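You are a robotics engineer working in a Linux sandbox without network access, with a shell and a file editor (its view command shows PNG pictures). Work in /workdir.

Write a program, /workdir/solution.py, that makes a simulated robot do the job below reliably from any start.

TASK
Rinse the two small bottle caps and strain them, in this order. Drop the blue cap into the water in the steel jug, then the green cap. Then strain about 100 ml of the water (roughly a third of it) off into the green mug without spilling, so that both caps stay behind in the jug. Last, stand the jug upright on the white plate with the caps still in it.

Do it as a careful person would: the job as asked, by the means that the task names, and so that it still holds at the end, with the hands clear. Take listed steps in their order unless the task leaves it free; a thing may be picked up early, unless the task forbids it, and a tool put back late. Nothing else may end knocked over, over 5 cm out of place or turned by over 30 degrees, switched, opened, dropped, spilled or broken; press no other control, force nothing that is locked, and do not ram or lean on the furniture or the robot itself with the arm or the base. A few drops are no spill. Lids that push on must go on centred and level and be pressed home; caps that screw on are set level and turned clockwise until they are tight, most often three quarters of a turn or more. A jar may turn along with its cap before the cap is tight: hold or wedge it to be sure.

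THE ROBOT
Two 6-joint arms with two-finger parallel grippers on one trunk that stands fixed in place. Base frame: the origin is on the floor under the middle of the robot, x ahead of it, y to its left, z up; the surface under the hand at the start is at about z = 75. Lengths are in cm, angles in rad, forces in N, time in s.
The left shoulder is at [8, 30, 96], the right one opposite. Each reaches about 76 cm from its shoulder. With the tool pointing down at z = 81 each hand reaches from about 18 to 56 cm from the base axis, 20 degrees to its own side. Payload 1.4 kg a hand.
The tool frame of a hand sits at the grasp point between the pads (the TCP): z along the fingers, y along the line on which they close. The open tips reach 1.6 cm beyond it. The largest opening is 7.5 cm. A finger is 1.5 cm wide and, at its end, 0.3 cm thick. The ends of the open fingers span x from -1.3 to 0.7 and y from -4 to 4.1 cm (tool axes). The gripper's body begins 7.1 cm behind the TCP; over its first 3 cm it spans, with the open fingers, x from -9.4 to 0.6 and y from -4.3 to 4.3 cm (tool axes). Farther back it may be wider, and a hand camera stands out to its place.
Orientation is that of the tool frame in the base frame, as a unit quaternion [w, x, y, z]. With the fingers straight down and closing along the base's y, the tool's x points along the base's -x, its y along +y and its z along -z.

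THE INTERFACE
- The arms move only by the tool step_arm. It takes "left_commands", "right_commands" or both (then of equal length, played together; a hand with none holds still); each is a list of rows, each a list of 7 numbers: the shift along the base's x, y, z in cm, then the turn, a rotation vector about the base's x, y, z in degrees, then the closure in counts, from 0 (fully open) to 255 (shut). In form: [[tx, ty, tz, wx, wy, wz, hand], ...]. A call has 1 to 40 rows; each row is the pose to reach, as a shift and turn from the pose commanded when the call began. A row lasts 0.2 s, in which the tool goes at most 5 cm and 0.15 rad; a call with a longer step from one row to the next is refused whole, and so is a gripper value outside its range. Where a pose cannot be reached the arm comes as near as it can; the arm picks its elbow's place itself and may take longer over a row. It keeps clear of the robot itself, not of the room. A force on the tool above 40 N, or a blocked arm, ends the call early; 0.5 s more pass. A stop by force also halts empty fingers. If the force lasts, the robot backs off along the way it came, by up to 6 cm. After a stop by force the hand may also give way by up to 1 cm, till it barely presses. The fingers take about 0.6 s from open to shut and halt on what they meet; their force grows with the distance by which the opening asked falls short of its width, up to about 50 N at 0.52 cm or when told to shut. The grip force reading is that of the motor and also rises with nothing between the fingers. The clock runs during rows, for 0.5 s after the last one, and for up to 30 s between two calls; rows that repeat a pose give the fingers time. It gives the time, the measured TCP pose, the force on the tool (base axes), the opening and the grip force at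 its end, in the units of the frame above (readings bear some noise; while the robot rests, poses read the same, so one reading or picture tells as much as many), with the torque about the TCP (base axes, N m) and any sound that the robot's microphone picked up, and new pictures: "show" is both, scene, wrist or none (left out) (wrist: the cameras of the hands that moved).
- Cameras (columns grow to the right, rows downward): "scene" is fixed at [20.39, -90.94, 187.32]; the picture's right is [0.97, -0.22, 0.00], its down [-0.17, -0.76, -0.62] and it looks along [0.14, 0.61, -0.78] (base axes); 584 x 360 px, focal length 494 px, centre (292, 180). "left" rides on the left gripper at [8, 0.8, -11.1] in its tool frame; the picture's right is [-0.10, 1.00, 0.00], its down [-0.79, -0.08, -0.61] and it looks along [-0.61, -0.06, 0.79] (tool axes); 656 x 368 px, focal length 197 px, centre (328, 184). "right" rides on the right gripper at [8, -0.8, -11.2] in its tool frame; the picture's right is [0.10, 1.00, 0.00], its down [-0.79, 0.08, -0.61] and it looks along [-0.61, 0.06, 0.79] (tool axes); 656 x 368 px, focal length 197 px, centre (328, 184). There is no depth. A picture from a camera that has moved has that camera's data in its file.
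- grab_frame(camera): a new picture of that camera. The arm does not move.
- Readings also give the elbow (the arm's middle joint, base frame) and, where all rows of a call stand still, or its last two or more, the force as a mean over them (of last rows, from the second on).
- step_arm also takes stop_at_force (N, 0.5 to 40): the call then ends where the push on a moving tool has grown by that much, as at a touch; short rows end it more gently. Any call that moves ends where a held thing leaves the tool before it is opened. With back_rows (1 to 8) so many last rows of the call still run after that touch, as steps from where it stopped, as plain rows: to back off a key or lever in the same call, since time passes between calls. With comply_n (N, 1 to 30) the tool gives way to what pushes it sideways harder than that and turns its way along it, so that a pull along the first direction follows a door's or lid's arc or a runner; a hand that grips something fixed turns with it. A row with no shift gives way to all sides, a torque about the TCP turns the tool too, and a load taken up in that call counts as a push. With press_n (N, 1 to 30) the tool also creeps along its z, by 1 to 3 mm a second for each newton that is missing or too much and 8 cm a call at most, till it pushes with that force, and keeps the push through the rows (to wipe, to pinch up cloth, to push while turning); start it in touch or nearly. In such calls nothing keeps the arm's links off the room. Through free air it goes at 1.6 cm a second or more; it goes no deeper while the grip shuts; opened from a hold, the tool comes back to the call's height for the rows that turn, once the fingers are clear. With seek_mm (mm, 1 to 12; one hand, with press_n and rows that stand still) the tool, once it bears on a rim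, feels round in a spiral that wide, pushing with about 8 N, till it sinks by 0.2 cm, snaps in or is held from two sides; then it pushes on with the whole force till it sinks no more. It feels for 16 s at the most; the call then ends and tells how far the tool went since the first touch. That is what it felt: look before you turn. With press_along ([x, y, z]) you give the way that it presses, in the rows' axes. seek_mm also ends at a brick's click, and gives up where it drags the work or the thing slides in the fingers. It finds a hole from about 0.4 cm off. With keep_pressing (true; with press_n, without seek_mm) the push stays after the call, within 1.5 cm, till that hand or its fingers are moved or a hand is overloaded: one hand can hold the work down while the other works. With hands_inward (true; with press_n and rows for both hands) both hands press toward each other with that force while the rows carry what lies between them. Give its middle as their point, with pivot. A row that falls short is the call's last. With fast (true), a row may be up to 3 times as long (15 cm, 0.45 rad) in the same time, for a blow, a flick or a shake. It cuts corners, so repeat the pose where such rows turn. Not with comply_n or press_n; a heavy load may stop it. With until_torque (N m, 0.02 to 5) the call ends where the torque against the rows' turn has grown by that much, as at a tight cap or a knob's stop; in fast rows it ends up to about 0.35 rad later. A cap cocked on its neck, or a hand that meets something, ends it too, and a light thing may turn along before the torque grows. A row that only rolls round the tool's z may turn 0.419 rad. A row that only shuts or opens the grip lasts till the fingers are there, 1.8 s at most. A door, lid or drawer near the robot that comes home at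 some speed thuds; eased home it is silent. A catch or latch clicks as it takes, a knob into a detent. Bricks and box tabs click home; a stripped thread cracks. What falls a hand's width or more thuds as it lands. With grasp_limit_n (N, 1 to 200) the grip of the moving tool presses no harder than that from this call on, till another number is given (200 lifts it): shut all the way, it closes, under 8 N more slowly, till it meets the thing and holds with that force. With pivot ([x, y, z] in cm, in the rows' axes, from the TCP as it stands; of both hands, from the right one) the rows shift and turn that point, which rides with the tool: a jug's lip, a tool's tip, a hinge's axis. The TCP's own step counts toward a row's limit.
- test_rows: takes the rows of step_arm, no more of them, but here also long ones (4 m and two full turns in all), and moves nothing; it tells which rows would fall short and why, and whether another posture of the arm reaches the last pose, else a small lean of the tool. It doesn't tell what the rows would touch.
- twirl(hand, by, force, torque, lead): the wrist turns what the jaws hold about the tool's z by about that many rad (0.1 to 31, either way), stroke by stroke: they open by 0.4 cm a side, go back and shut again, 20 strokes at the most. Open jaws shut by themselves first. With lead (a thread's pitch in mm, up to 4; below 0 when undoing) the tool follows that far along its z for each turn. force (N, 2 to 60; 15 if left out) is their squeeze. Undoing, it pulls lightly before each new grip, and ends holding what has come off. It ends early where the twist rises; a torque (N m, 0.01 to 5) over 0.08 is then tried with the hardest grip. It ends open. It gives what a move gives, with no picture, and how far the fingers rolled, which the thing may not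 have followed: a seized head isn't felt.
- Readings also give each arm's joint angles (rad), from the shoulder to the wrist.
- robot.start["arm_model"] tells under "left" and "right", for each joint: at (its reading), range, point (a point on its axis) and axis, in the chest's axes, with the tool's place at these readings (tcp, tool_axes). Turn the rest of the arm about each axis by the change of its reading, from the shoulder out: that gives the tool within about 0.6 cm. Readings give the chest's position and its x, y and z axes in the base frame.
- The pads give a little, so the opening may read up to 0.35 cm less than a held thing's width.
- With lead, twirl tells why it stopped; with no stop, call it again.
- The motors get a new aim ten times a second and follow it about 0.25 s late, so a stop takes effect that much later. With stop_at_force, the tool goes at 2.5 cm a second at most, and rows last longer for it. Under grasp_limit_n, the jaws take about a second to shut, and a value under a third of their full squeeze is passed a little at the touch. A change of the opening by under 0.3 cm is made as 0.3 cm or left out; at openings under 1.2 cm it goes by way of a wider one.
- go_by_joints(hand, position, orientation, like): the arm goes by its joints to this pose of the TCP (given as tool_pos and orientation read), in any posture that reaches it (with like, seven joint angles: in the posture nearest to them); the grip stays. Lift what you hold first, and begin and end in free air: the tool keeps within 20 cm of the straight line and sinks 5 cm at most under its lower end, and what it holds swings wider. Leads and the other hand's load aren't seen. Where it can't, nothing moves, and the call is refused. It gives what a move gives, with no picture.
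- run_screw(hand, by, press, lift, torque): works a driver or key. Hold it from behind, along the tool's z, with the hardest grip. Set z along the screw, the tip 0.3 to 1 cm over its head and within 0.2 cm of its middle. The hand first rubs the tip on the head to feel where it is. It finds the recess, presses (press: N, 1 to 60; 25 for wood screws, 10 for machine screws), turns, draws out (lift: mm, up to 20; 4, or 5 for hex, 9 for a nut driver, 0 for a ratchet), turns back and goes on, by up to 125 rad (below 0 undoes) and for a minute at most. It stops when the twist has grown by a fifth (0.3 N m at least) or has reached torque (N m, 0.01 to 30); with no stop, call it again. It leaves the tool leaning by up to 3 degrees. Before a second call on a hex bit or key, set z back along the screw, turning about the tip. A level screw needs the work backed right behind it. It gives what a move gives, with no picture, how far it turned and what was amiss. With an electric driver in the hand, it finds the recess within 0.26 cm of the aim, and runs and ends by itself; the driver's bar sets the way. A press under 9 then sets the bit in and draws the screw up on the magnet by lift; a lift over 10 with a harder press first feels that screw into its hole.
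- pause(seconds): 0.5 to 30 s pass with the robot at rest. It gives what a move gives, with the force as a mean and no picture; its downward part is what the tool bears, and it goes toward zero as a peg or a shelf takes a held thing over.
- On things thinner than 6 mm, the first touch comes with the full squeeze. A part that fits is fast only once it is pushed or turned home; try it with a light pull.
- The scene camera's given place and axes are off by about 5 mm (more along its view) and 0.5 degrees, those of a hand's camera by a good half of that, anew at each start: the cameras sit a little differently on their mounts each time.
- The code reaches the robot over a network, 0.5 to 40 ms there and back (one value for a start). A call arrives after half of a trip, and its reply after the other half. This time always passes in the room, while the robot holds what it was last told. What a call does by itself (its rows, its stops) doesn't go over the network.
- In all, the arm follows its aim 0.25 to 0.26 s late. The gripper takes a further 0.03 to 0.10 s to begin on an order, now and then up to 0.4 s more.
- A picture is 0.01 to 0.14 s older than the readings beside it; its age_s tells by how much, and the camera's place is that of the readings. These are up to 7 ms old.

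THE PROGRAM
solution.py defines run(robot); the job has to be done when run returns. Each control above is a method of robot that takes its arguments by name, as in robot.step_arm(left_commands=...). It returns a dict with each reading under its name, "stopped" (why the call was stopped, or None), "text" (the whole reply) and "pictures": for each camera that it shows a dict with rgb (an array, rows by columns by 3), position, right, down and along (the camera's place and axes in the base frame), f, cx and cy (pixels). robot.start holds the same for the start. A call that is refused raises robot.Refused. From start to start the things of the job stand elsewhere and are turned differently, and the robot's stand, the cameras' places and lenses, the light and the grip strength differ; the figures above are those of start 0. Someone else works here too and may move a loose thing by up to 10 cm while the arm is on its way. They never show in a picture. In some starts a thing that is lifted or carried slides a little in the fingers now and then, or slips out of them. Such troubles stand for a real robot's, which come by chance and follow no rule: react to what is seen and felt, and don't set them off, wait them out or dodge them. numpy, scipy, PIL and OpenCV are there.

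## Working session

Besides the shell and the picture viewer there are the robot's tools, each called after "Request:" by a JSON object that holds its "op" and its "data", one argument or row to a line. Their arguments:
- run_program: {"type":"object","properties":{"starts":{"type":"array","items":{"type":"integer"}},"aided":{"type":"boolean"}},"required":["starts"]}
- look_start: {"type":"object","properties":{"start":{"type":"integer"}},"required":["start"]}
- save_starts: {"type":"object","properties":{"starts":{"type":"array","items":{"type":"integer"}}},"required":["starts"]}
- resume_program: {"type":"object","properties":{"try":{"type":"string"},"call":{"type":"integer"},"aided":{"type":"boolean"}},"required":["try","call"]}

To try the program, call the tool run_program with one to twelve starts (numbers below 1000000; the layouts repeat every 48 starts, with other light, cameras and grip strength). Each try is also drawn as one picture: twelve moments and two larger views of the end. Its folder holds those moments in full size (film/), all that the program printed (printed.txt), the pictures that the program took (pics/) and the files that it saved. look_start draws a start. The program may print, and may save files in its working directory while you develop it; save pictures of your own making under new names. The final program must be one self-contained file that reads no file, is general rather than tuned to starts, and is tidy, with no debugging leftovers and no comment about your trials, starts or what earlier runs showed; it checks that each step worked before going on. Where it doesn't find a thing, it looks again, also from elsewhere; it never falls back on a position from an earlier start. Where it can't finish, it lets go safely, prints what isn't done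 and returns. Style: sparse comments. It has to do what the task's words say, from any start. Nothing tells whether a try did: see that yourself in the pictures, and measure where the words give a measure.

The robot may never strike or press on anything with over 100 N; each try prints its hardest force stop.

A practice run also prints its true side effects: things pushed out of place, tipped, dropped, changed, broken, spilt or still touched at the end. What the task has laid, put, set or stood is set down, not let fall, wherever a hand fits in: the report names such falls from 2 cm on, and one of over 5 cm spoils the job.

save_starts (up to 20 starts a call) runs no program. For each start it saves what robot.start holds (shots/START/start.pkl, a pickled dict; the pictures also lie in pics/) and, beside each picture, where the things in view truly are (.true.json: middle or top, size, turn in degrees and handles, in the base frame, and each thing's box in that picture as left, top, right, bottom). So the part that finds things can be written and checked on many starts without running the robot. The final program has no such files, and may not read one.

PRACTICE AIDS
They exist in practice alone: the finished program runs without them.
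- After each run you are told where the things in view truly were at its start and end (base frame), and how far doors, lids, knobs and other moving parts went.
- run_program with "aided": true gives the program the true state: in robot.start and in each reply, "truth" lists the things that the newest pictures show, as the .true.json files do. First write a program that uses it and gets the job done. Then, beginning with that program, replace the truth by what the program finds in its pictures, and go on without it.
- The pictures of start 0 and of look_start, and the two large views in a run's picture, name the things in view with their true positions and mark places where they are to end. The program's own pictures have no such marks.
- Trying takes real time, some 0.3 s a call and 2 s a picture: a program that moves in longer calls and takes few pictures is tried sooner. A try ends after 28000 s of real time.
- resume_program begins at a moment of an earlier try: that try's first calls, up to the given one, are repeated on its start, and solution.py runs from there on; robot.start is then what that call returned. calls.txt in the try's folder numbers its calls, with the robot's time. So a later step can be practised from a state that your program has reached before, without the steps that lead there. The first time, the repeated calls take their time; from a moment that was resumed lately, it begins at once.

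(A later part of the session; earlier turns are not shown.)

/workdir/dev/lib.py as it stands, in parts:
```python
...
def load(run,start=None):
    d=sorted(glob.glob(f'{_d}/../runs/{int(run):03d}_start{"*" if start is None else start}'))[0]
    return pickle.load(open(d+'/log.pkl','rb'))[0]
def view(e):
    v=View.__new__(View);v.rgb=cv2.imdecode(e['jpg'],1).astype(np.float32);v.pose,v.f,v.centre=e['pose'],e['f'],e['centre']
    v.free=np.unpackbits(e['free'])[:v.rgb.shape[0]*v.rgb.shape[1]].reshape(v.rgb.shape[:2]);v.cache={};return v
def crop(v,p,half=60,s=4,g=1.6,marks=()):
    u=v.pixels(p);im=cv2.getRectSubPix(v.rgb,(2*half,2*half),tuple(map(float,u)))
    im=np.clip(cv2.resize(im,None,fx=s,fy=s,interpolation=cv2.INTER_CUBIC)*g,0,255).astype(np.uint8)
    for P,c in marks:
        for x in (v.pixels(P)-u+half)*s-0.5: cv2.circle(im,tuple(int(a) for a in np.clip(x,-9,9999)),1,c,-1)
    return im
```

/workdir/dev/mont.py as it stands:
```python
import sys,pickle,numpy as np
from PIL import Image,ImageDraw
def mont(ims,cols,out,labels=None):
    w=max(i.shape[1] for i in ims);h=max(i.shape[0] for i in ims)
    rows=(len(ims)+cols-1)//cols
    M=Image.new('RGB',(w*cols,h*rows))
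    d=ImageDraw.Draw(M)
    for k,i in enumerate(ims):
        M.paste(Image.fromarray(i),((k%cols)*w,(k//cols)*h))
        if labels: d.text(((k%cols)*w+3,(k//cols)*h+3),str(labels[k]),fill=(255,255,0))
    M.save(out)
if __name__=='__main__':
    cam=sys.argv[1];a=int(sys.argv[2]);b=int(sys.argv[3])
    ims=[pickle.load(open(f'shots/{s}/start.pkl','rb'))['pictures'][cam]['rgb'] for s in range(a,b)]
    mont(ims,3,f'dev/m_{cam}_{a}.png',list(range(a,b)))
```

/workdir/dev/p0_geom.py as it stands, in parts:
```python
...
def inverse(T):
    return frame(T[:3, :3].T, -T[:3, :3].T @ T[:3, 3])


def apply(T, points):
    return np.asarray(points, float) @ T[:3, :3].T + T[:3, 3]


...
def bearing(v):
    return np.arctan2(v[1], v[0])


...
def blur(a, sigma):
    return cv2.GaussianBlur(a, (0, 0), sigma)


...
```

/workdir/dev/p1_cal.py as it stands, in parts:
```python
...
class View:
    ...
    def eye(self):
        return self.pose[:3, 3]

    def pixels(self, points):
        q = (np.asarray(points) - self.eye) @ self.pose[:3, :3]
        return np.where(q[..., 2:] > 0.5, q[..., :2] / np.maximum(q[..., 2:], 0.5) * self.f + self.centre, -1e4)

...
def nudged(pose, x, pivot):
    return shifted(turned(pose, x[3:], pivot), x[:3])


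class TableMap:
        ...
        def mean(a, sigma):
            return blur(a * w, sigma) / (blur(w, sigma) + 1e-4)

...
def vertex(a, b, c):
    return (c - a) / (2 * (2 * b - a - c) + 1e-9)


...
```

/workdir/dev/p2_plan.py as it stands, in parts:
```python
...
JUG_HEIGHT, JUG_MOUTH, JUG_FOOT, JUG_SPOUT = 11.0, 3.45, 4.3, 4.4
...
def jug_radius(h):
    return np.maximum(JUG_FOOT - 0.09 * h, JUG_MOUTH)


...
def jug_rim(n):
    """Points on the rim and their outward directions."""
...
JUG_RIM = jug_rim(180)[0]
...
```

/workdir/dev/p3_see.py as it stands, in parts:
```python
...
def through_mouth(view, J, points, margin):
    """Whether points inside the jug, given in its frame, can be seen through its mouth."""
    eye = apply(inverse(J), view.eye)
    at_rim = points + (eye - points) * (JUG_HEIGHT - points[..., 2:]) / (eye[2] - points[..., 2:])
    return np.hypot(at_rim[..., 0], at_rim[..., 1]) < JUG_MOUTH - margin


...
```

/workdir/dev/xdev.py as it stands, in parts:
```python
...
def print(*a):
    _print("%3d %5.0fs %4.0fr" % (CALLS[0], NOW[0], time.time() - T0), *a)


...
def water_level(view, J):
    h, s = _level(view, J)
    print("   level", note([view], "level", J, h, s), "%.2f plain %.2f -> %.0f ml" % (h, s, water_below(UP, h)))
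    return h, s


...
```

```bash
cd /workdir; cat dev/xdev.py dev/x7.py dev/x8.py dev/plan_test.py dev/lib.py dev/v.py dev/mk.sh
```

```text
import pickle, time
LOG, TRUTH, MOVES, CALLS, SEEN = [], {}, [], [0], {}
np.set_printoptions(precision=2, suppress=True, linewidth=190)
T0 = time.time()
NOW = [0.0]
_print = print


def print(*a):
    _print("%3d %5.0fs %4.0fr" % (CALLS[0], NOW[0], time.time() - T0), *a)


def _note(reply):
    NOW[0] = reply.get("time", NOW[0])
    for t in reply.get("truth", []):
        n = {3.2: 'blue', 2.7: 'green', 11.6: 'mug', 12.5: 'jug', 20.0: 'plate'}.get(t['size'][0], t["name"])
        if n in TRUTH and n in ("mug", "plate") and np.linalg.norm(np.subtract(t["centre"], TRUTH[n]["centre"])) > 0.3:
            print("   TRUTH", n, "went", TRUTH[n]["centre"], "->", t["centre"])
        TRUTH[n], SEEN[n] = t, CALLS[0]
    return reply


def tpose(n):
    t = TRUTH[n]
    c = np.array(t["centre"]) - heading(rad(t["yaw"])) * (1.85 if n in ("jug", "mug") else 0)
    return standing(c, rad(t["yaw"]))


def err(P, n):
    if n not in TRUTH:
        return ""
    T = tpose(n)
    return np.r_[P[:2, 3] - T[:2, 3], np.degrees(wrap(bearing(P[:3, 0]) - bearing(T[:3, 0]))) * (n in ("jug", "mug"))]


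def jt(J=None):
    if "jug" not in TRUTH:
        return "" if J is None else "J %s tilt %.1f" % (J[:3, 3], np.degrees(np.arccos(J[2, 2])))
    t = TRUTH["jug"]
    s = "true %s yaw %s tilt %s (call %d)" % (t["centre"], t["yaw"], t["tilt"], SEEN.get("jug", -1))
    if J is not None:
        s += " | believed %s yaw %.0f tilt %.1f" % (apply(J, [1.85, 0, 5.5]), np.degrees(bearing(J[:3, 0])), np.degrees(np.arccos(min(1, J[2, 2]))))
    return s


def keep(cell, tag, v):
    v.index = len(LOG)
    LOG.append(dict(tag=tag, jpg=cv2.imencode(".jpg", v.rgb.astype(np.uint8), [cv2.IMWRITE_JPEG_QUALITY, 98, cv2.IMWRITE_JPEG_SAMPLING_FACTOR, cv2.IMWRITE_JPEG_SAMPLING_FACTOR_444])[1], pose=v.pose, f=v.f, centre=v.centre, free=np.packbits(v.free), time=cell.last["time"], truth=dict(TRUTH),
                    things=dict(cell.things), tools={h: a.pose for h, a in cell.arms.items()}, widths={h: a.width for h, a in cell.arms.items()}, calls=CALLS[0], notes=[]))


class Spy:
    def __init__(self, robot):
        self._r = robot

    def __getattr__(self, k):
        a = getattr(self._r, k)
        if k in ("step_arm", "grab_frame", "pause"):
            def call(**kw):
                CALLS[0] += 1
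                r = _note(a(**kw))
                if k != "grab_frame" and (r.get("sound") or r.get("stopped")):
                    print("   [", r.get("sound"), r.get("stopped"), "]")
                return r
            return call
        return a


def wrapped(cls, name):
    def deco(f):
        inner = getattr(cls, name)
        setattr(cls, name, lambda self, *a, **kw: f(inner, self, *a, **kw))
    return deco


@wrapped(Arm, "look")
def _(inner, self, learn=False):
    n, before = len(self.cal.shots), self.pose
    v = inner(self, learn)
    if len(self.cal.shots) == n and learn:
        print("   look", len(LOG), self.name, "not located")
    elif self.cal.count(self.name) > 8 and gap(before, self.pose)[0] > 0.15:
        print("   look", len(LOG), self.name, "shift", self.pose[:3, 3] - before[:3, 3])
    keep(self.cell, self.name, v)
    return v


@wrapped(Cell, "scene")
def _(inner, self):
    v = inner(self)
    keep(self, "scene", v)
    return v


@wrapped(Arm, "step")
def _(inner, self, rows, **kw):
    if not hasattr(self, "cmd"):
        self.cmd = self.aim(self.q, self.ways, 0.0)
    r = inner(self, rows, **kw)
    x = np.array(rows[-1])
    self.cmd = frame(rot(rad(x[3:6])) @ self.cmd[:3, :3], self.cmd[:3, 3] + x[:3])
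    MOVES.append(dict(arm=self.name, cmd=self.kin.ik(self.cmd), q=self.q, ways=self.ways, load=self.load, own=self.kin.torques(self.q), all=self.torques(self.q), call=CALLS[0], force=self.reading("force"), width=self.width))
    return r


@wrapped(Arm, "through")
def _(inner, self, poses, load=None):
    inner(self, poses, load)
    d, a = gap(self.pose, poses[-1])
    if d > 0.6 or a > rad(1.5):
        print("   off", self.name, self.pose[:3, 3] - poses[-1][:3, 3], "%.1f deg" % np.degrees(a), "load %.2f" % self.load)


@wrapped(Arm, "jaws")
def _(inner, self, width, force=200):
    inner(self, width, force)
    if width == 0:
        print("   shut", self.name, self.width, self.reading("grip_force"))


_find, _held, _level, _inside = find, find_held, water_level, shows_inside


def note(views, *what):
    for v in views:
        if hasattr(v, "index"):
            LOG[v.index]["notes"].append(what)
    return [getattr(v, "index", -1) for v in views]


def find(views, name, *a, **kw):
    T, s = _find(views, name, *a, **kw)
    i = note(views, name, T, s)
    if LOG[i[0]]["tag"] != "scene" or s < Cell.SURE[name] + 0.1 or len(i) > 1 or len(LOG) < 3:
        print("   find", i, name, "%.2f" % s, T[:2, 3], err(T, name))
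    return T, s


def find_held(views, J, pinch):
    T, s = _held(views, J, pinch)
    D = inverse(J) @ T
    print("   held", note(views, "held", T, s, J, pinch), "%.2f" % s, "slid", apply(D, pinch) - pinch, np.degrees(rotvec(D[:3, :3]))[1].round(1), jt(T))
    return T, s


def water_level(view, J):
    h, s = _level(view, J)
    print("   level", note([view], "level", J, h, s), "%.2f plain %.2f -> %.0f ml" % (h, s, water_below(UP, h)))
    return h, s


def shows_inside(view, J, name):
    a = _inside(view, J, name)
    print("   inside", note([view], "inside", J, name, a), name, "%.1f" % a, TRUTH.get(name, {}).get("centre", ""))
    return a


def gname(grip):
    T = grip.pose
    return "%s lean %.0f at %.0f" % ("handle" if grip.opening > 4 else "rim", np.degrees(np.arccos(-T[2, 2])), np.degrees(bearing(T[:3, 3])))


@wrapped(Jug, "plan")
def _(inner, self, options):
    t = time.time()
    arm, grip, rest = inner(self, options)
    print("plan", options.__name__, arm.name, gname(grip), None if rest is None else (rest[:2, 3], round(np.degrees(bearing(rest[:3, 0])))), "%.1fs" % (time.time() - t))
    return arm, grip, rest


@wrapped(Jug, "tip")
def _(inner, self, pour, keep):
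    print("tip az %.0f skew %.0f rise %.1f water %.0f keep %.0f" % (np.degrees(wrap(pour.azimuth - self.arm.outward(self.cell.place("mug")))), np.degrees(pour.skew), pour.rise, self.water, keep))
    inner(self, pour, keep)


def dump(cell, name, **more):
    c = cell.calibration
    state = dict(things=cell.things, calls=CALLS[0], truth=TRUTH, **more,
                 arms={h: {k: v for k, v in a.__dict__.items() if k not in ("cell", "cal", "kin")} for h, a in cell.arms.items()})
    state["cal"] = dict(x=c.x, shots=c.shots, given=c.scene_given, scene={k: v for k, v in c.scene.__dict__.items() if k != "cache"})
    state["start"] = {k: v for k, v in cell.robot.start.items() if k in ("arm_model", "chest position", "left_orientation", "right_orientation", "left_tool_pos", "right_tool_pos")}
    state["start"]["pictures"] = {h: dict(p, rgb=np.zeros((2, 2, 3))) for h, p in cell.robot.start["pictures"].items()}
    pickle.dump(state, open(name + ".pkl", "wb"))
    print("== dumped", name, "at call", CALLS[0])


def restore(robot, path):
    state = pickle.load(open(path, "rb"))
    now = robot.start
    robot = Spy(robot)
    robot.start = state["start"]
    cell = Cell(robot)
    cell.last = now
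    c, s = cell.calibration, state["cal"]
    v = View.__new__(View)
    v.__dict__.update(s["scene"], cache={})
    c.begin(v)
    c.x, c.shots, c.scene_given = s["x"], s["shots"], s["given"]
    cell.things = state["things"]
    TRUTH.update(state["truth"])
    CALLS[0] = state["calls"]
    for h, a in cell.arms.items():
        a.__dict__.update(state["arms"][h])
        a.load = a.load or 0.0
    return cell


def save():
    pickle.dump((LOG, MOVES), open("log.pkl", "wb"))


def run(robot):
    cell = restore(robot, "/workdir/runs/007_start6/s1.pkl")
    try:
        go(cell)
    finally:
        save()


def check(jug, tag):
    jug.cell.scene()
    print(tag, jt(jug.cell.things["jug"]), jug.arm and jug.arm.width)


def go(cell):
    L, R = cell.arms["left"], cell.arms["right"]
    jug = Jug(cell)
    cell.study("mug")
    jug.measure(cell.study("jug", slant=(24, 36)))
    def best(arm, grips):
        return cheapest(((jug.grip_cost(arm, g, cell.things["jug"], cell.obstacles(arm, ("jug",), alone=True)), g) for g in grips), "none")[1]
    def lean(g):
        return round(np.degrees(np.arccos(-g.pose[2, 2])))
    steps = [(L, [g for g in RIM_GRIPS if lean(g) == 20], (46, 12), -110), (R, [g for g in RIM_GRIPS if lean(g) == 35], (50, 4), -150),
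             (R, HANDLE_GRIPS[2:], (56, 10), 180), (L, HANDLE_GRIPS[1:2], (48, 6), 175), (L, [g for g in RIM_GRIPS if lean(g) == 5], (46, 6), -150)]
    for arm, grips, xy, yaw in steps:
        g = best(arm, grips)
        print("----", arm.name, gname(g))
        jug.take(arm, g)
        arm.look()
        check(jug, "lifted")
        P = standing(xy, rad(yaw))
        jug.carry(shifted(P, UP * jug.LIFT))
        check(jug, "carried")
        jug.set_down(P)
        check(jug, "down")
        jug.measure(cell.study("jug", slant=(24, 36)))
    dump(cell, "s2")
    jug.strain()
    check(jug, "poured")
    jug.serve()
    check(jug, "served")
    cell.study("mug", slant=(22, 32))


def run(robot):
    cell = restore(robot, "/workdir/runs/007_start6/s1.pkl")
    try:
        go(cell)
    finally:
        save()


def go(cell):
    L, R = cell.arms["left"], cell.arms["right"]
    jug = Jug(cell)
    jug.water = 268
    first = True
    for lean, x, z in [(65, 6.2, 5.9), (65, 5.7, 5.9), (65, 6.9, 6.2), (65, 6.2, 6.6), (65, 6.2, 5.3), (70, 6.2, 6.3), (55, 6.0, 5.7), (45, 6.0, 5.9), (75, 6, 7.9), (75, 6.2, 7.0)]:
        g = HANDLE_GRIPS[0]._replace(pose=tool_pose([x, 0, z], np.pi, rad(lean)))
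        cell.scene()
        J = cell.things["jug"] = shifted(tpose("jug"), [-0.7, 0.2, 0])
        T = J @ g.pose
        back = shifted(T, J[:3, :3] @ g.back)
        if first:
            R.jaws(4.5); R.travel(shifted(back, UP * 5)); first = False
        R.line(back, 1.5); R.line(T, 0.8); R.settle(T, 0.15)
        print("----", lean, x, z, R.pose[:3, 3] - T[:3, 3])
        R.jaws(0)
        R.load_at = apply(inverse(g.pose), [0, 0, 4])
        R.through([shifted(T, UP * z) for z in np.linspace(0, 0.8, 8)], load=jug.kg)
        R.line(shifted(T, UP * 2), 0.7); R.settle(shifted(T, UP * 2), 0.3)
        for force in (200, 38, 28, 20, 14):
            if force < 200:
                R.jaws(0, force)
            cell.scene()
            print(force, R.width, R.reading("grip_force"), jt(R.pose @ inverse(g.pose)))
            if TRUTH["jug"]["tilt"] > 7:
                break
        R.through(between(R.pose, T, 0.3, 0.1), load=0.0)
        R.jaws(4.5)
        R.line(back, 1.0)
import sys;sys.path.insert(0,'dev')
from lib import *
import types
def tp(T,n):
    t=T[n];c=np.array(t['centre'])-heading(rad(t['yaw']))*(1.85 if n in('jug','mug') else 0);return standing(c,rad(t['yaw']))
def gname(grip):
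    T = grip.pose
    return "%s%.0f@%.0f" % ("H" if grip.opening > 4 else "R", np.degrees(np.arccos(-T[2, 2])), np.degrees(bearing(T[:3, 3])))
def mk(s):
    d,T=shot(s);cell=Cell(types.SimpleNamespace(start=d));cell.things={n:tp(T,n) for n in T};return cell
def story(cell):
    out=[]
    for n in('blue','green'):
        c,a,T=cheapest(Cap(cell,n).grasp_options(),n);out.append('%s %s%.0f c%.0f'%(n[0],a.name[0],np.degrees(np.arccos(-T[2,2])),c));del cell.things[n]
    jug=Jug(cell)
    for opt in(jug.pour_options,jug.plate_options):
        for _ in range(3):
            a,g,rest=jug.plan(opt);out.append(a.name[0]+gname(g))
            if rest is None:
                jug.arm,jug.grip,jug.in_hand=a,g,g.pose;break
            cell.things['jug']=rest;jug.arm=None;out.append('->%s %.0f'%(rest[:2,3],np.degrees(bearing(rest[:3,0]))))
        c,p=cheapest(opt(a,g.pose),'x')
        if isinstance(p,Pour):
            out.append('POUR az%.0f sk%.0f r%.1f c%.1f |'%(np.degrees(p.azimuth-a.outward(cell.place('mug'))),np.degrees(p.skew),p.rise,c));cell.things['jug']=pour_pose(cell.place('mug'),p,0)
        else: out.append('PLATE c%.1f'%c)
    return out
if __name__=='__main__':
  for s in eval(sys.argv[1]):
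    t=time.time()
    try: print(s,*story(mk(s)),'%.0fs'%(time.time()-t),flush=True)
    except Trouble as e: print(s,'TROUBLE',e,flush=True)
import glob,os,pickle,json,sys,time
_d=os.path.dirname(os.path.abspath(__file__))
for _f in sorted(glob.glob(_d+'/p[0-9]_*.py')): exec(compile(open(_f).read(),_f,'exec'),globals())
np.set_printoptions(precision=2,suppress=True,linewidth=170)
sys.path.insert(0,_d)
from mont import mont
def pose_of(reply, hand):
    w, x, y, z = reply[hand + "_orientation"]
    return frame(Rotation.from_quat([x, y, z, w]).as_matrix(), reply[hand + "_tool_pos"])
def shot(s):
    d=pickle.load(open(f'{_d}/../shots/{s}/start.pkl','rb'));T={}
    for c in ['scene','right','left']:
        for t in json.load(open(f'{_d}/../shots/{s}/pics/000_{c}.true.json'))['things']:
            n={3.2:'blue',2.7:'green',11.6:'mug',12.5:'jug',20.0:'plate'}[t['size'][0]];T[n]=t
    return d,T
def kins(S): return {h:Kinematics(S['arm_model'][h],np.array(S['chest position'])) for h in('left','right')}
from PIL import Image
def pics(run):
    d=glob.glob(f'{_d}/../runs/{int(run):03d}_*')[0];out=[]
    for f in sorted(glob.glob(d+'/pics/*.png')):
        p=json.load(open(f[:-4]+'.json'));p['rgb']=np.array(Image.open(f).convert('RGB'));n,c=os.path.basename(f)[:-4].split('_');out.append((int(n),c,p))
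    return out
def mkview(t):
    v=View.__new__(View);v.rgb=t[0].astype(np.float32);v.pose,v.f,v.centre,v.free=t[1:5];v.hand=t[5];v.truth=t[6] if len(t)>6 else None;v.cache={};return v
def load(run,start=None):
    d=sorted(glob.glob(f'{_d}/../runs/{int(run):03d}_start{"*" if start is None else start}'))[0]
    return pickle.load(open(d+'/log.pkl','rb'))[0]
def view(e):
    v=View.__new__(View);v.rgb=cv2.imdecode(e['jpg'],1).astype(np.float32);v.pose,v.f,v.centre=e['pose'],e['f'],e['centre']
    v.free=np.unpackbits(e['free'])[:v.rgb.shape[0]*v.rgb.shape[1]].reshape(v.rgb.shape[:2]);v.cache={};return v
def crop(v,p,half=60,s=4,g=1.6,marks=()):
    u=v.pixels(p);im=cv2.getRectSubPix(v.rgb,(2*half,2*half),tuple(map(float,u)))
    im=np.clip(cv2.resize(im,None,fx=s,fy=s,interpolation=cv2.INTER_CUBIC)*g,0,255).astype(np.uint8)
    for P,c in marks:
        for x in (v.pixels(P)-u+half)*s-0.5: cv2.circle(im,tuple(int(a) for a in np.clip(x,-9,9999)),1,c,-1)
    return im
import sys;sys.path.insert(0,'dev')
from lib import *
L=load(*sys.argv[1].split(':'))
sel=eval(sys.argv[2]) if len(sys.argv)>2 else range(len(L))
mont([np.clip(view(L[i]).rgb*1.3,0,255).astype(np.uint8) for i in sel],int(sys.argv[3]) if len(sys.argv)>3 else 3,'dev/v.png',[f"{i} {L[i]['tag']} call {L[i]['calls']}" for i in sel])
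#!/bin/sh
cd /workdir; cat dev/p[0-9]_*.py dev/xdev.py "$@" > solution.py; python3 -c "import ast;ast.parse(open('solution.py').read())"
```

```bash
cd /workdir; ls runs; cat dev/t30.py; cat dev/t31.py; cat dev/t32.py; cat > dev/t33.py <<'E'
import sys;sys.path.insert(0,'dev')
from lib import *
L=load(11)
ims=[];lab=[]
for i,e in enumerate(L):
    for n in e['notes']:
        if n[0]=='level':
            v=view(e);J=n[1];eye=apply(inverse(J),v.eye)
            print(i,n[2:],eye,np.degrees(np.arctan2(np.hypot(*eye[:2]),eye[2]-9)),v.pixels(apply(J,[0,0,9])))
            a=bearing(eye)+np.pi+np.linspace(-1.2,1.2,13);r=jug_radius(n[2])-.1
            W=np.c_[r*np.cos(a),r*np.sin(a),np.full(13,n[2])]
            ims.append(crop(v,apply(J,[0,0,9]),55,5,1.4));lab.append(str(i))
            ims.append(crop(v,apply(J,[0,0,9]),55,5,1.4,[(apply(J,JUG_RIM[::4]),(255,0,0)),(apply(J,W),(255,255,0))]));lab.append(str(i))
mont(ims,4,'dev/v.png',lab)
E
python3 dev/t33.py
```

```text
002_start1
004_start6
005_start6
006_start23
006_start6
007_start6
008_start6
009_start6
010_start6
011_start6
012_start6
import sys;sys.path.insert(0,'dev')
from lib import *
L=pickle.load(open(glob.glob('runs/010_*')[0]+'/log.pkl','rb'))
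def view(e):
    v=View.__new__(View);v.rgb=e['rgb'].astype(np.float32);v.pose,v.f,v.centre,v.free=e['pose'],e['f'],e['centre'],e['free'];v.cache={};return v
def crop(e,p,half=60,s=4,g=1.8):
    v=view(e);u=v.pixels(p);im=cv2.getRectSubPix(v.rgb,(2*half,2*half),tuple(map(float,u)))
    return np.clip(cv2.resize(im,None,fx=s,fy=s,interpolation=cv2.INTER_CUBIC)*g,0,255).astype(np.uint8)
if __name__=='__main__':
    ims=[];lab=[]
    for i in (0,1,2,3):
        ims.append(crop(L[i],apply(L[i]['things']['jug'],[0,0,10]),g=1.6));lab.append(f"{i} {L[i]['tag']}")
    for i in (4,17,19,21,23,25,27,31):
        ims.append(crop(L[i],apply(L[i]['things']['mug'],[0,0,8]),g=2.2));lab.append(f"{i} {L[i]['tag']}")
    mont(ims,4,'dev/v.png',lab)
import sys;sys.path.insert(0,'dev')
from t30 import *
def unwrap(v,T,radius,H,mouth,span=100):
    eye=apply(inverse(T),v.eye);a0=bearing(eye)+np.pi
    h=np.arange(H,-0.01,-0.025);a=a0+rad(np.linspace(-span,span,300))
    r=radius(h)[:,None]
    P=np.dstack([r*np.cos(a),r*np.sin(a),h[:,None]+0*a])
    s=(H-P[...,2])/(eye[2]-P[...,2]);X=P+(eye-P)*s[...,None]
    vis=np.hypot(X[...,0],X[...,1])<mouth
    im=v.sample(v.rgb,apply(T,P));im[~vis]*=0.3
    return im,h
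def show(im,h,g):
    im=np.clip(im*g,0,255).astype(np.uint8).copy()
    for k in range(int(h[0])+1):
        y=int(round((h[0]-k)/0.025));cv2.line(im,(0,y),(12,y),(255,255,0),1);cv2.putText(im,str(k),(14,y+4),0,0.4,(255,255,0))
    return cv2.copyMakeBorder(im,0,445-len(im),0,5,0)
if __name__=='__main__':
    ims=[];lab=[]
    J,s=find([view(L[i]) for i in range(4)],'jug',L[0]['things']['jug'][:3,3],3);print(J[:3,3],s)
    for i in (0,1,2,3,4,5):
        ims.append(show(*unwrap(view(L[i]),J,lambda h:jug_radius(h)-0.1,11,3.35),2));lab.append(f"{i} {L[i]['tag']}")
    M,s=find([view(L[i]) for i in (4,31)],'mug',L[0]['things']['mug'][:3,3],3);print(M[:3,3],s)
    for i in (4,12,17,19,21,23,25,27,29,31):
        ims.append(show(*unwrap(view(L[i]),M,lambda h:3.55+0*h,9.5,3.55),2.5));lab.append(f"{i} {L[i]['tag']}")
    mont(ims,6,'dev/v.png',lab)
import sys;sys.path.insert(0,'dev')
from t31 import *
e=L[30];v=view(e);M=e['things']['mug']
M,s=find([v],'mug',M[:3,3],3);print(M[:3,3],s)
ims=[crop(e,apply(M,[0,0,8]),half=37,s=6,g=1.6),show(*unwrap(v,M,lambda h:3.55+0*h,9.5,3.55),2.0)]
for s in (0,11,20,30):
    d,T=shot(s);v=View(d['pictures']['scene']);M,sc=find([v],'mug');print(M[:3,3],sc)
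    im=cv2.getRectSubPix(v.rgb,(74,74),tuple(map(float,v.pixels(apply(M,[0,0,8])))))
    ims.append(np.clip(cv2.resize(im,None,fx=6,fy=6,interpolation=cv2.INTER_CUBIC)*1.4,0,255).astype(np.uint8))
ims=[cv2.copyMakeBorder(i,0,450-i.shape[0],0,450-i.shape[1],0) for i in ims]
mont(ims,3,'dev/v.png',['']*6)
1 (np.float64(6.199999999999985), np.float64(0.4882367164586179)) [-6.95 -7.49 26.13] 30.803650368082995 [306.87  85.73]
7 (np.float64(6.099999999999985), np.float64(0.503818494439355)) [ 8.71 -8.14 27.1 ] 33.381588598526 [327.2   87.09]
13 (np.float64(5.599999999999987), np.float64(0.5244392751170027)) [  5.84 -11.73  25.98] 37.652372251195885 [274.1   92.59]
19 (np.float64(5.499999999999988), np.float64(0.4465375288923192)) [ 9.4  -5.17 25.93] 32.366877418302344 [295.07  95.9 ]
25 (np.float64(5.949999999999986), np.float64(0.411725749693574)) [ 9.89  4.4  26.53] 31.692716258964676 [373.55  96.85]
```

View /workdir/dev/v.png

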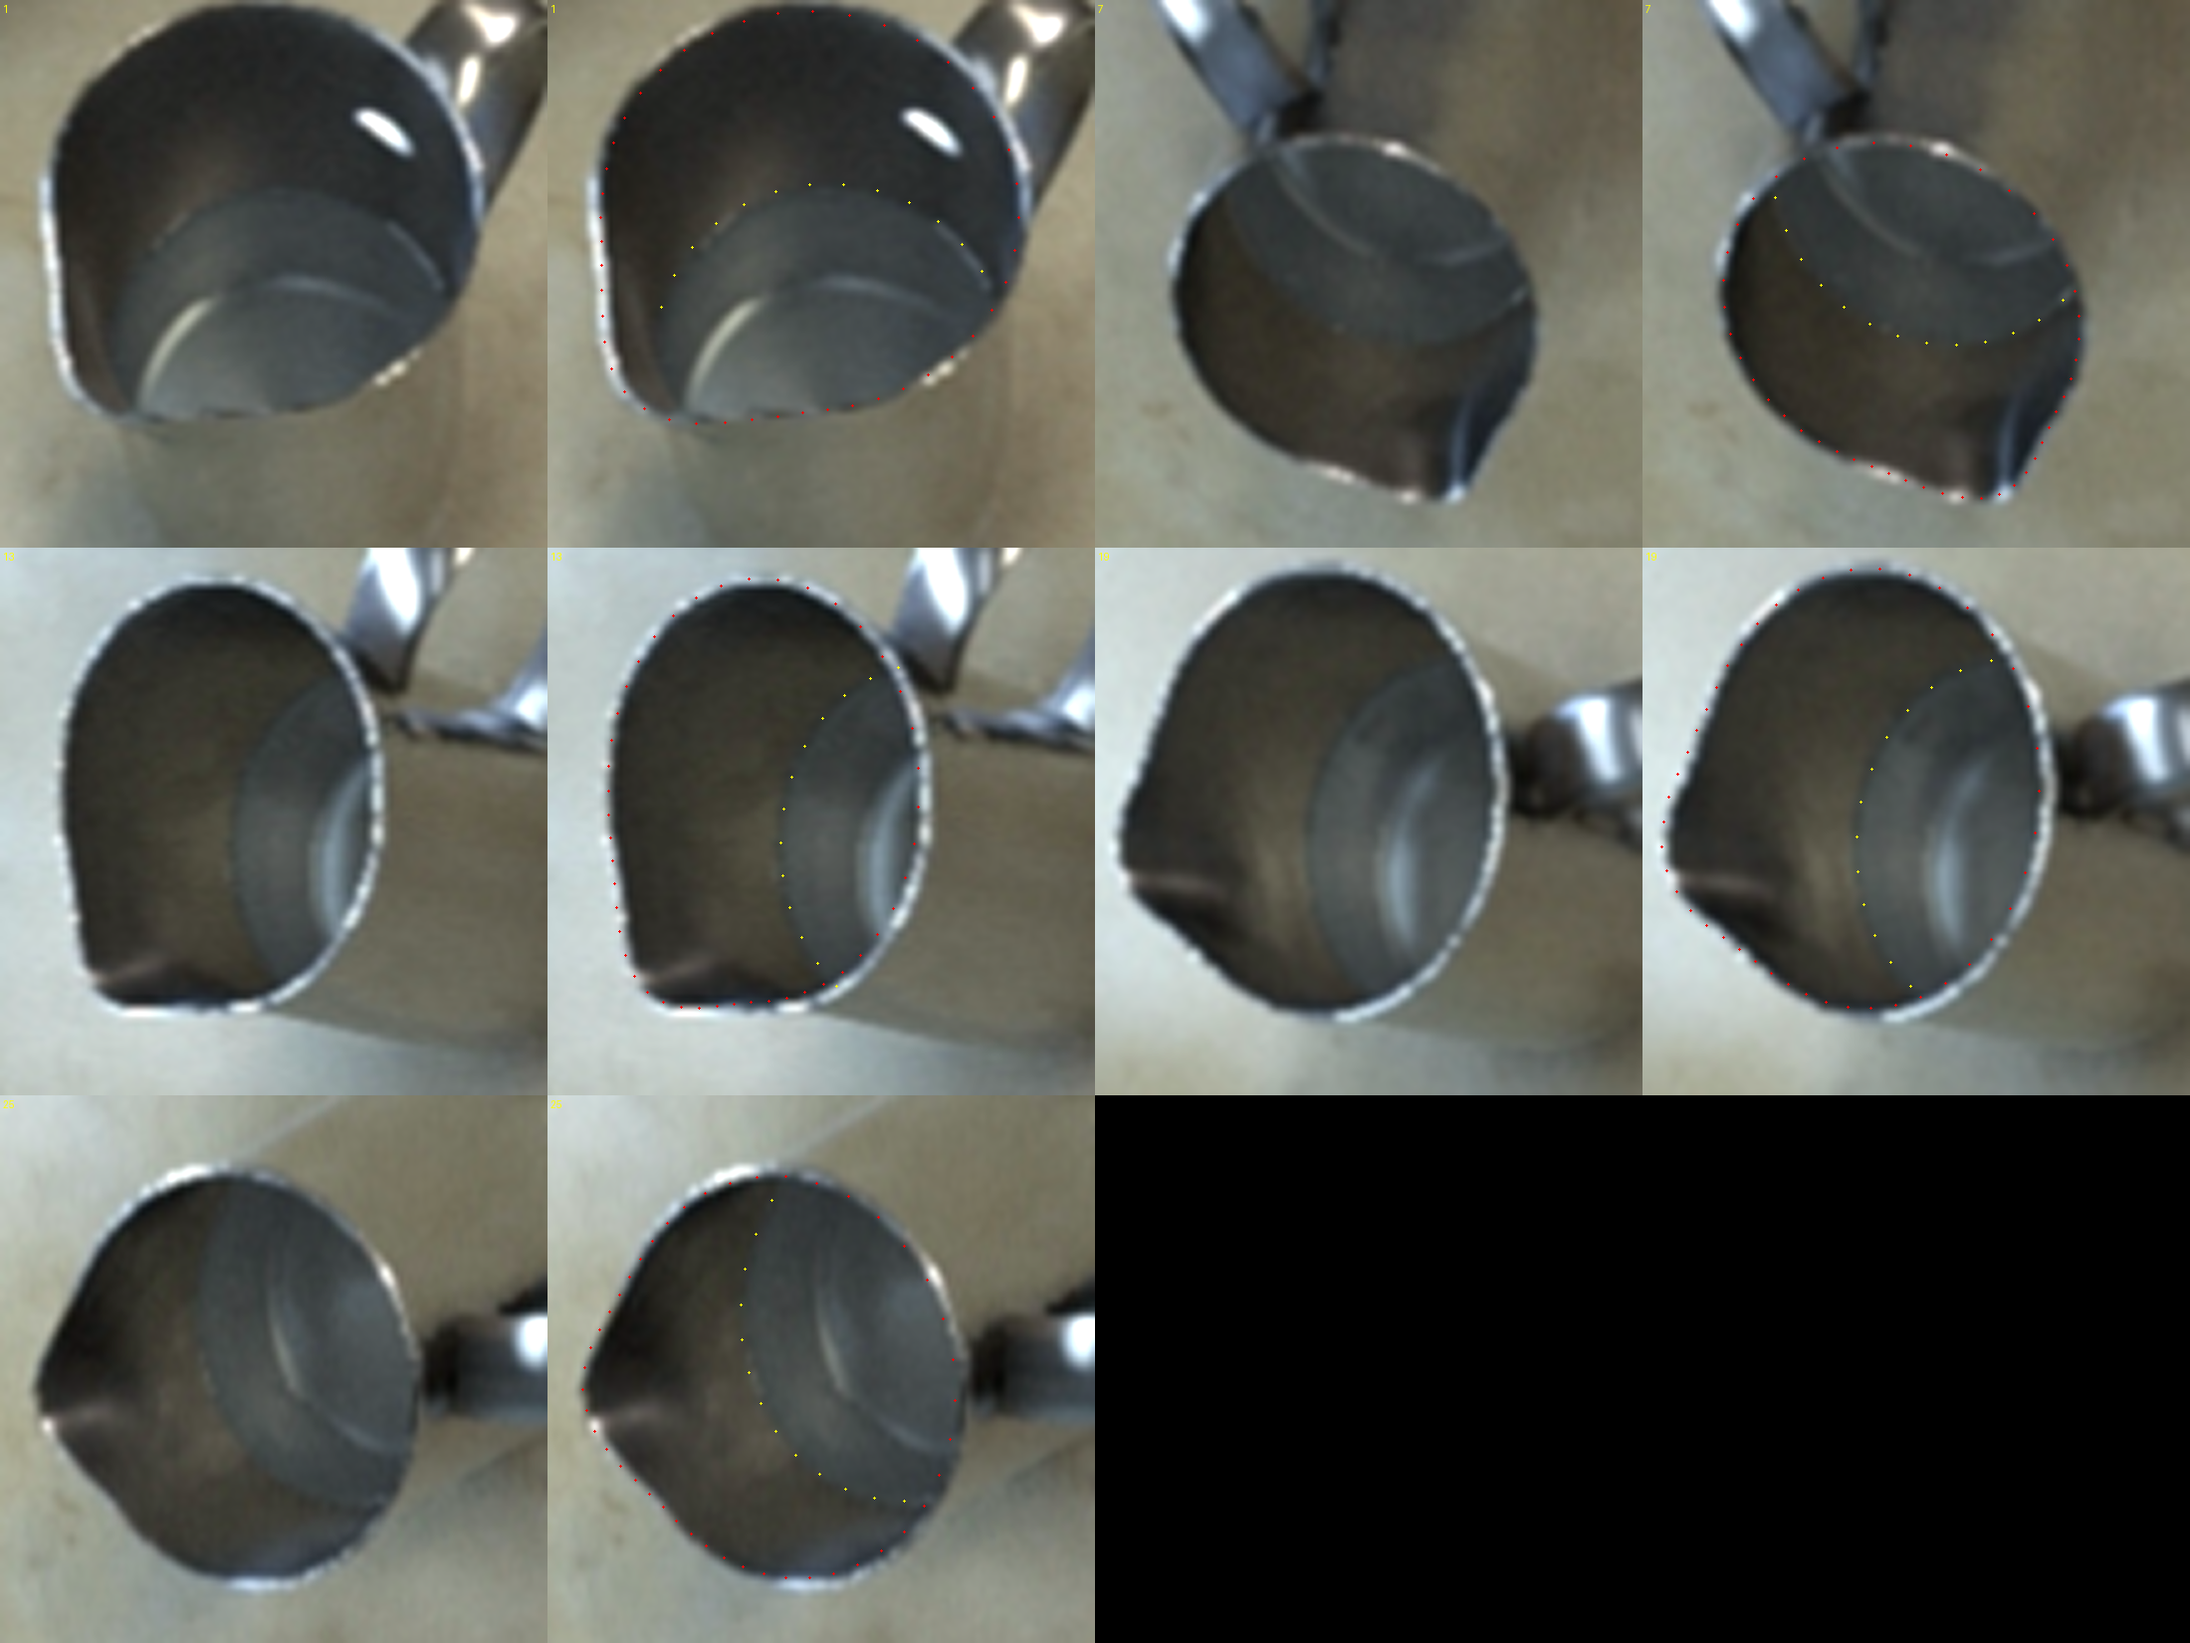

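```bash
cd /workdir; cat > dev/t34.py <<'E'
import sys;sys.path.insert(0,'dev')
from lib import *
def steepest(profiles):
    slope=np.gradient(profiles,axis=1)
    slope=np.nan_to_num(slope)
    k=np.clip(np.argmax(slope,axis=1),1,profiles.shape[1]-2);i=np.arange(len(k))
    return k+np.clip(vertex(slope[i,k-1],slope[i,k],slope[i,k+1]),-1,1),slope[i,k]
def fit_mouth(view,J,spread=(0.4,0.4,0.5,0.01,0.01,0.1),grow=0.0):
    points,out=jug_rim(90);points=points+out*grow
    grey=blur(view.rgb.mean(axis=2),0.7);grey[view.free==0]=np.nan
    x=np.zeros(6);pivot=apply(J,[0,0,JUG_HEIGHT]);spread=np.array(spread)
    for reach in(4,2):
        P=nudged(J,x,pivot)
        u=view.pixels(apply(P,points));t=np.roll(u,-1,axis=0)-np.roll(u,1,axis=0)
        n=np.c_[t[:,1],-t[:,0]];n/=np.linalg.norm(n,axis=1,keepdims=True);n*=np.sign(((u-u.mean(0))*n).sum())
        d=np.arange(-reach,reach+.01,.5)
        U=(u[:,None]+n[:,None]*d[:,None]).astype(np.float32)
        k,s=steepest(cv2.remap(grey,U[...,0],U[...,1],cv2.INTER_LINEAR))
        seen=u+n*(d[0]+.5*k)[:,None];w=np.clip(s/2,0,1)
        f=lambda x:np.r_[((view.pixels(apply(nudged(J,x,pivot),points))-seen)*n).sum(1)*w/0.6,x/spread]
        x=least_squares(f,x,x_scale=spread,loss='soft_l1').x
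    return nudged(J,x,pivot),x,f(x)[:90]*.6
if __name__=='__main__':
    L=load(11);items=[]
    for i,e in enumerate(L):
        for n in e['notes']:
            if n[0]=='level': items.append((i,view(e),n[1]))
    import t30
    for i in range(4): items.append((100+i,t30.view(t30.L[i]),t30.L[i]['things']['jug']))
    ims=[];lab=[];R=[]
    for i,v,J in items:
        P,x,r=fit_mouth(v,J);h,s=water_level(v,P);R.append(r)
        eye=apply(inverse(P),v.eye)
        print(i,x[:3],np.degrees(x[3:]),'rms %.2f'%r.std(),'%.2f -> %.2f %.2f'%(water_level(v,J)[0],h,s),eye)
        a=bearing(eye)+np.pi+np.linspace(-1.2,1.2,13);r=jug_radius(h)-.1
        W=np.c_[r*np.cos(a),r*np.sin(a),np.full(13,h)]
        ims.append(crop(v,apply(P,[0,0,10]),55,4,1.4,[(apply(P,JUG_RIM[::4]),(255,0,0)),(apply(P,W),(255,255,0))]));lab.append(str(i))
    print(np.mean(R,0))
    mont(ims,3,'dev/v.png',lab)
E
python3 dev/t34.py
```

```text
1 [-0.04  0.06  0.18] [-1.22 -1.5   4.07] rms 0.65 6.20 -> 6.10 0.39 [-7.65 -6.43 26.07]
7 [-0.14 -0.04  0.21] [-3.88 -0.33 -1.84] rms 0.48 6.15 -> 6.20 0.40 [ 9.85 -7.29 26.53]
13 [ 0.07  0.01 -0.12] [-1.35  0.22 -0.05] rms 0.39 5.60 -> 5.60 0.52 [  6.12 -11.44  26.25]
19 [-0.06  0.11  0.09] [-0.44  1.63 -0.67] rms 0.41 5.45 -> 5.70 0.45 [ 9.77 -4.77 25.65]
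25 [-0.21 -0.02  0.24] [-0.54  1.15 -0.77] rms 0.57 6.00 -> 6.15 0.44 [ 9.92  4.66 26.05]
100 [ 0.03 -0.07  0.05] [-3.18  0.37  2.14] rms 0.58 2.30 -> 8.85 0.24 [ 0.49 -2.32 29.4 ]
101 [ 0.02 -0.1  -0.  ] [-1.45  1.25  0.74] rms 0.55 2.30 -> 5.30 0.20 [ 3.3  -7.24 29.39]
102 [ 0.2  -0.16 -0.13] [-0.83 -0.38  1.22] rms 0.41 6.00 -> 5.75 0.52 [  2.1  -11.41  26.42]
103 [ 0.07 -0.14 -0.17] [-1.22 -0.05  0.72] rms 0.36 6.15 -> 5.65 0.41 [ 5.3  -8.88 28.21]
[-0.21 -0.11 -0.25 -0.23 -0.18 -0.22  0.    0.07 -0.03  0.29  0.17  0.07 -0.08 -0.13  0.05  0.03  0.11  0.2   0.16 -0.01  0.07 -0.01 -0.07 -0.06 -0.4  -0.81 -0.56 -0.89
 -0.73 -0.63 -0.48 -0.43 -0.14 -0.09  0.32  0.54  0.79  0.77  0.79  0.65  0.41 -0.03  0.21  0.09 -0.25 -0.25 -0.05  0.14  0.12  0.34  0.47  0.67  0.71  0.6   0.49  0.3
  0.27  0.08 -0.04 -0.23 -0.38 -0.36 -0.4  -0.37 -0.31 -0.31 -0.29 -0.27 -0.18 -0.24 -0.29 -0.13  0.    0.09  0.07  0.02 -0.01 -0.01  0.09 -0.03  0.08  0.11  0.06  0.2
  0.11  0.11  0.1   0.04 -0.   -0.11]
```

View /workdir/dev/v.png

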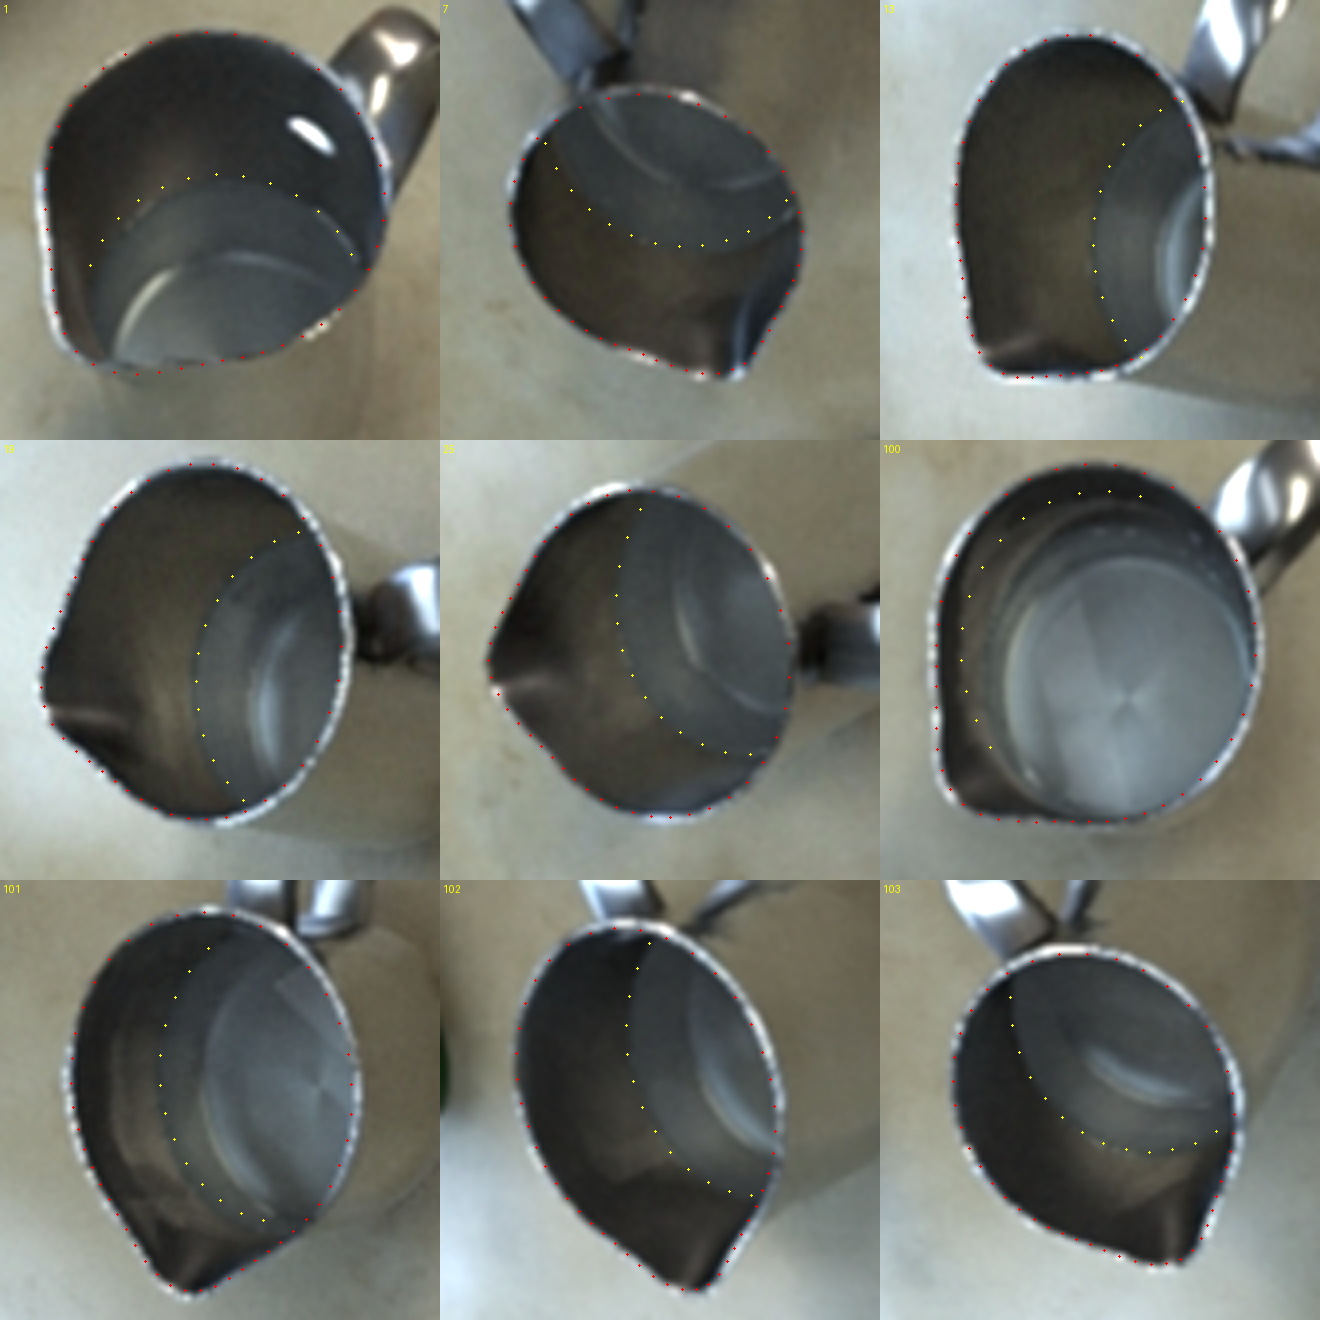

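```bash
cd /workdir; cat > dev/t35.py <<'E'
import sys;sys.path.insert(0,'dev')
from t34 import *
L=load(11);items=[]
for i,e in enumerate(L):
    for n in e['notes']:
        if n[0]=='level': items.append((i,view(e),n[1]))
import t30
for i in range(4): items.append((100+i,t30.view(t30.L[i]),t30.L[i]['things']['jug']))
def edge(v,img,W,inward,reach):
    u=v.pixels(W);t=np.gradient(u,axis=0);n=np.c_[t[:,1],-t[:,0]];n/=np.linalg.norm(n,axis=1,keepdims=True);n*=np.sign(((u-inward)*n).sum())
    d=np.arange(-reach,reach+.01,.5);U=(u[:,None]+n[:,None]*d[:,None]).astype(np.float32)
    pr=cv2.remap(img,U[...,0],U[...,1],cv2.INTER_LINEAR)
    k,s=steepest(pr);return u+n*(d[0]+.5*k)[:,None],n,s
N=90;A=(np.arange(N)+.5)*2*np.pi/N-np.pi;A=A-.3*np.sin(A)
K=np.array([0,.15,.3,.5,.75,1.0,1.4,2.0,2.6,3.15])
r0=3.37+.95*np.exp(-(K/.42)**2)
def rim(s):
    r=np.interp(abs(A),K,r0+s[:10]);z=10.9+np.interp(abs(A),K,s[10:20])
    return np.c_[-r*np.cos(A),r*np.sin(A),z]
D=[]
for i,v,J in items:
    P,x,r=fit_mouth(v,J,(0.4,0.4,0.5,0.001,0.001,0.1))
    grey=blur(v.rgb.mean(axis=2),0.7);c=v.pixels(apply(P,[0,0,11]))
    e=edge(v,grey,apply(P,jug_rim(N)[0]),c,2.5)
    h,s=water_level(v,P);w=None
    if s>.3:
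        eye=apply(inverse(P),v.eye);a=bearing(eye)+np.pi+np.linspace(-1.5,1.5,41);r=jug_radius(h)-.1;W=np.c_[r*np.cos(a),r*np.sin(a),np.full(41,h)]
        ok=through_mouth(v,P,W,.5);tone=-blur(v.rgb@np.float32([-.5,0,1.5]),.8)
        w=(a[ok],*edge(v,tone,apply(P,W[ok]),v.pixels(apply(P,[0,0,h])),3.5))
    D.append((i,v,P,e,w));print(i,h,s)
sp=np.array([.3,.3,.3,.004,.004,.1])
def res(p,parts=False,free=False):
    s=p[:20];h,rw=p[20:22];out=[s/.3,[(rw-3.68)/.2],[s[17]*100]];det=[]
    for k,(i,v,P,e,w) in enumerate(D):
        x=p[22+7*k:28+7*k];dh=p[28+7*k];Q=nudged(P,x,apply(P,[0,0,11]))
        a=((v.pixels(apply(Q,rim(s)))-e[0])*e[1]).sum(1)*np.clip(e[2]/2,0,1);out+=[a/.6,x/sp,[dh/(1 if free else .001)]];b=np.zeros(1)
        if w:
            b=((v.pixels(apply(Q,np.c_[rw*np.cos(w[0]),rw*np.sin(w[0]),0*w[0]+h+dh]))-w[1])*w[2]).sum(1);out.append(b/.6)
        det.append((a,b,x,dh))
    return det if parts else np.concatenate(out)
p=np.r_[np.zeros(20),5.8,3.68,np.zeros(7*len(D))]
for free in(False,True):
    p=least_squares(res,p,loss='soft_l1',kwargs=dict(free=free)).x
    print('r',r0+p[:10],'\nz',p[10:20],'\nh,rw',p[20:22])
    for d,(a,b,x,dh) in zip(D,res(p,True)): print(d[0],'rim %.2f water %.2f +- %.2f dh %.2f'%(a.std(),b.mean(),b.std(),dh),x[:3],np.degrees(x[3:]))
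E
python3 dev/t35.py
```

```text
1 6.049999999999986 0.49893577027544245
7 6.149999999999985 0.5291842279243842
13 5.699999999999987 0.5375402401347619
19 5.599999999999987 0.4410339662526602
25 5.999999999999986 0.4323978227498558
100 8.949999999999974 0.3260395791184569
101 5.449999999999988 0.199347836870037
102 5.849999999999986 0.5375866728326737
103 5.899999999999986 0.416338002705684
r [4.28 4.26 3.85 3.53 3.45 3.42 3.39 3.38 3.35 3.35] 
z [ 0.05 -0.18 -0.08 -0.06 -0.05 -0.    0.02  0.    0.01 -0.06] 
h,rw [5.14 4.06]
1 rim 0.67 water -0.00 +- 0.77 dh 0.00 [-0.03 -0.03 -0.05] [-0.55  0.2  -2.61]
7 rim 0.64 water -0.26 +- 0.53 dh 0.00 [ 0.03  0.02 -0.03] [ 0.1  -1.14  1.16]
13 rim 0.23 water -0.07 +- 0.68 dh -0.00 [-0.02  0.02  0.03] [ 0.05 -0.02 -0.97]
19 rim 0.30 water 0.13 +- 0.89 dh -0.00 [-0.03  0.04  0.09] [ 0.27  0.56 -1.18]
25 rim 0.50 water -0.13 +- 0.60 dh 0.00 [0.01 0.01 0.  ] [-0.02 -0.52 -0.55]
100 rim 0.39 water 0.04 +- 1.75 dh 0.00 [-0.05  0.06 -0.07] [-4.77 -3.45 -1.29]
101 rim 0.41 water 0.00 +- 0.00 dh -0.00 [-0.01  0.02  0.05] [-0.    0.19 -1.  ]
102 rim 0.26 water 0.00 +- 0.76 dh 0.00 [-0.01  0.    0.02] [ 0.06 -0.17 -0.84]
103 rim 0.27 water 0.22 +- 1.24 dh -0.00 [-0.01  0.    0.02] [ 0.06  0.15 -0.95]
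r [4.25 4.23 3.82 3.51 3.43 3.41 3.39 3.4  3.38 3.38] 
z [ 0.08 -0.16 -0.05 -0.06 -0.05 -0.    0.02  0.    0.01 -0.06] 
h,rw [5.58 3.88]
1 rim 0.68 water 0.07 +- 0.76 dh -0.01 [-0.    0.01 -0.01] [-0.09  0.19 -2.22]
7 rim 0.57 water 0.04 +- 0.49 dh 0.12 [-0.01  0.01  0.04] [-0.42  0.02  0.38]
13 rim 0.23 water -0.10 +- 0.63 dh -0.21 [0.02 0.01 0.01] [-0.01  0.   -0.53]
19 rim 0.27 water -0.15 +- 0.81 dh -0.35 [ 0.03 -0.    0.02] [-0.2   0.08 -0.3 ]
25 rim 0.50 water 0.00 +- 0.58 dh -0.05 [0.03 0.01 0.02] [-0.12 -0.08 -0.59]
100 rim 0.39 water 0.06 +- 1.77 dh 1.76 [ 0.01  0.02 -0.  ] [-0.01 -0.74 -0.64]
101 rim 0.41 water 0.00 +- 0.00 dh 0.00 [0.01 0.03 0.04] [ 0.02  0.19 -0.76]
102 rim 0.27 water 0.09 +- 0.82 dh -0.14 [0.01 0.01 0.02] [ 0.09 -0.05 -0.51]
103 rim 0.27 water -0.06 +- 1.15 dh -0.26 [ 0.03 -0.   -0.02] [-0.28 -0.03 -0.3 ]
```

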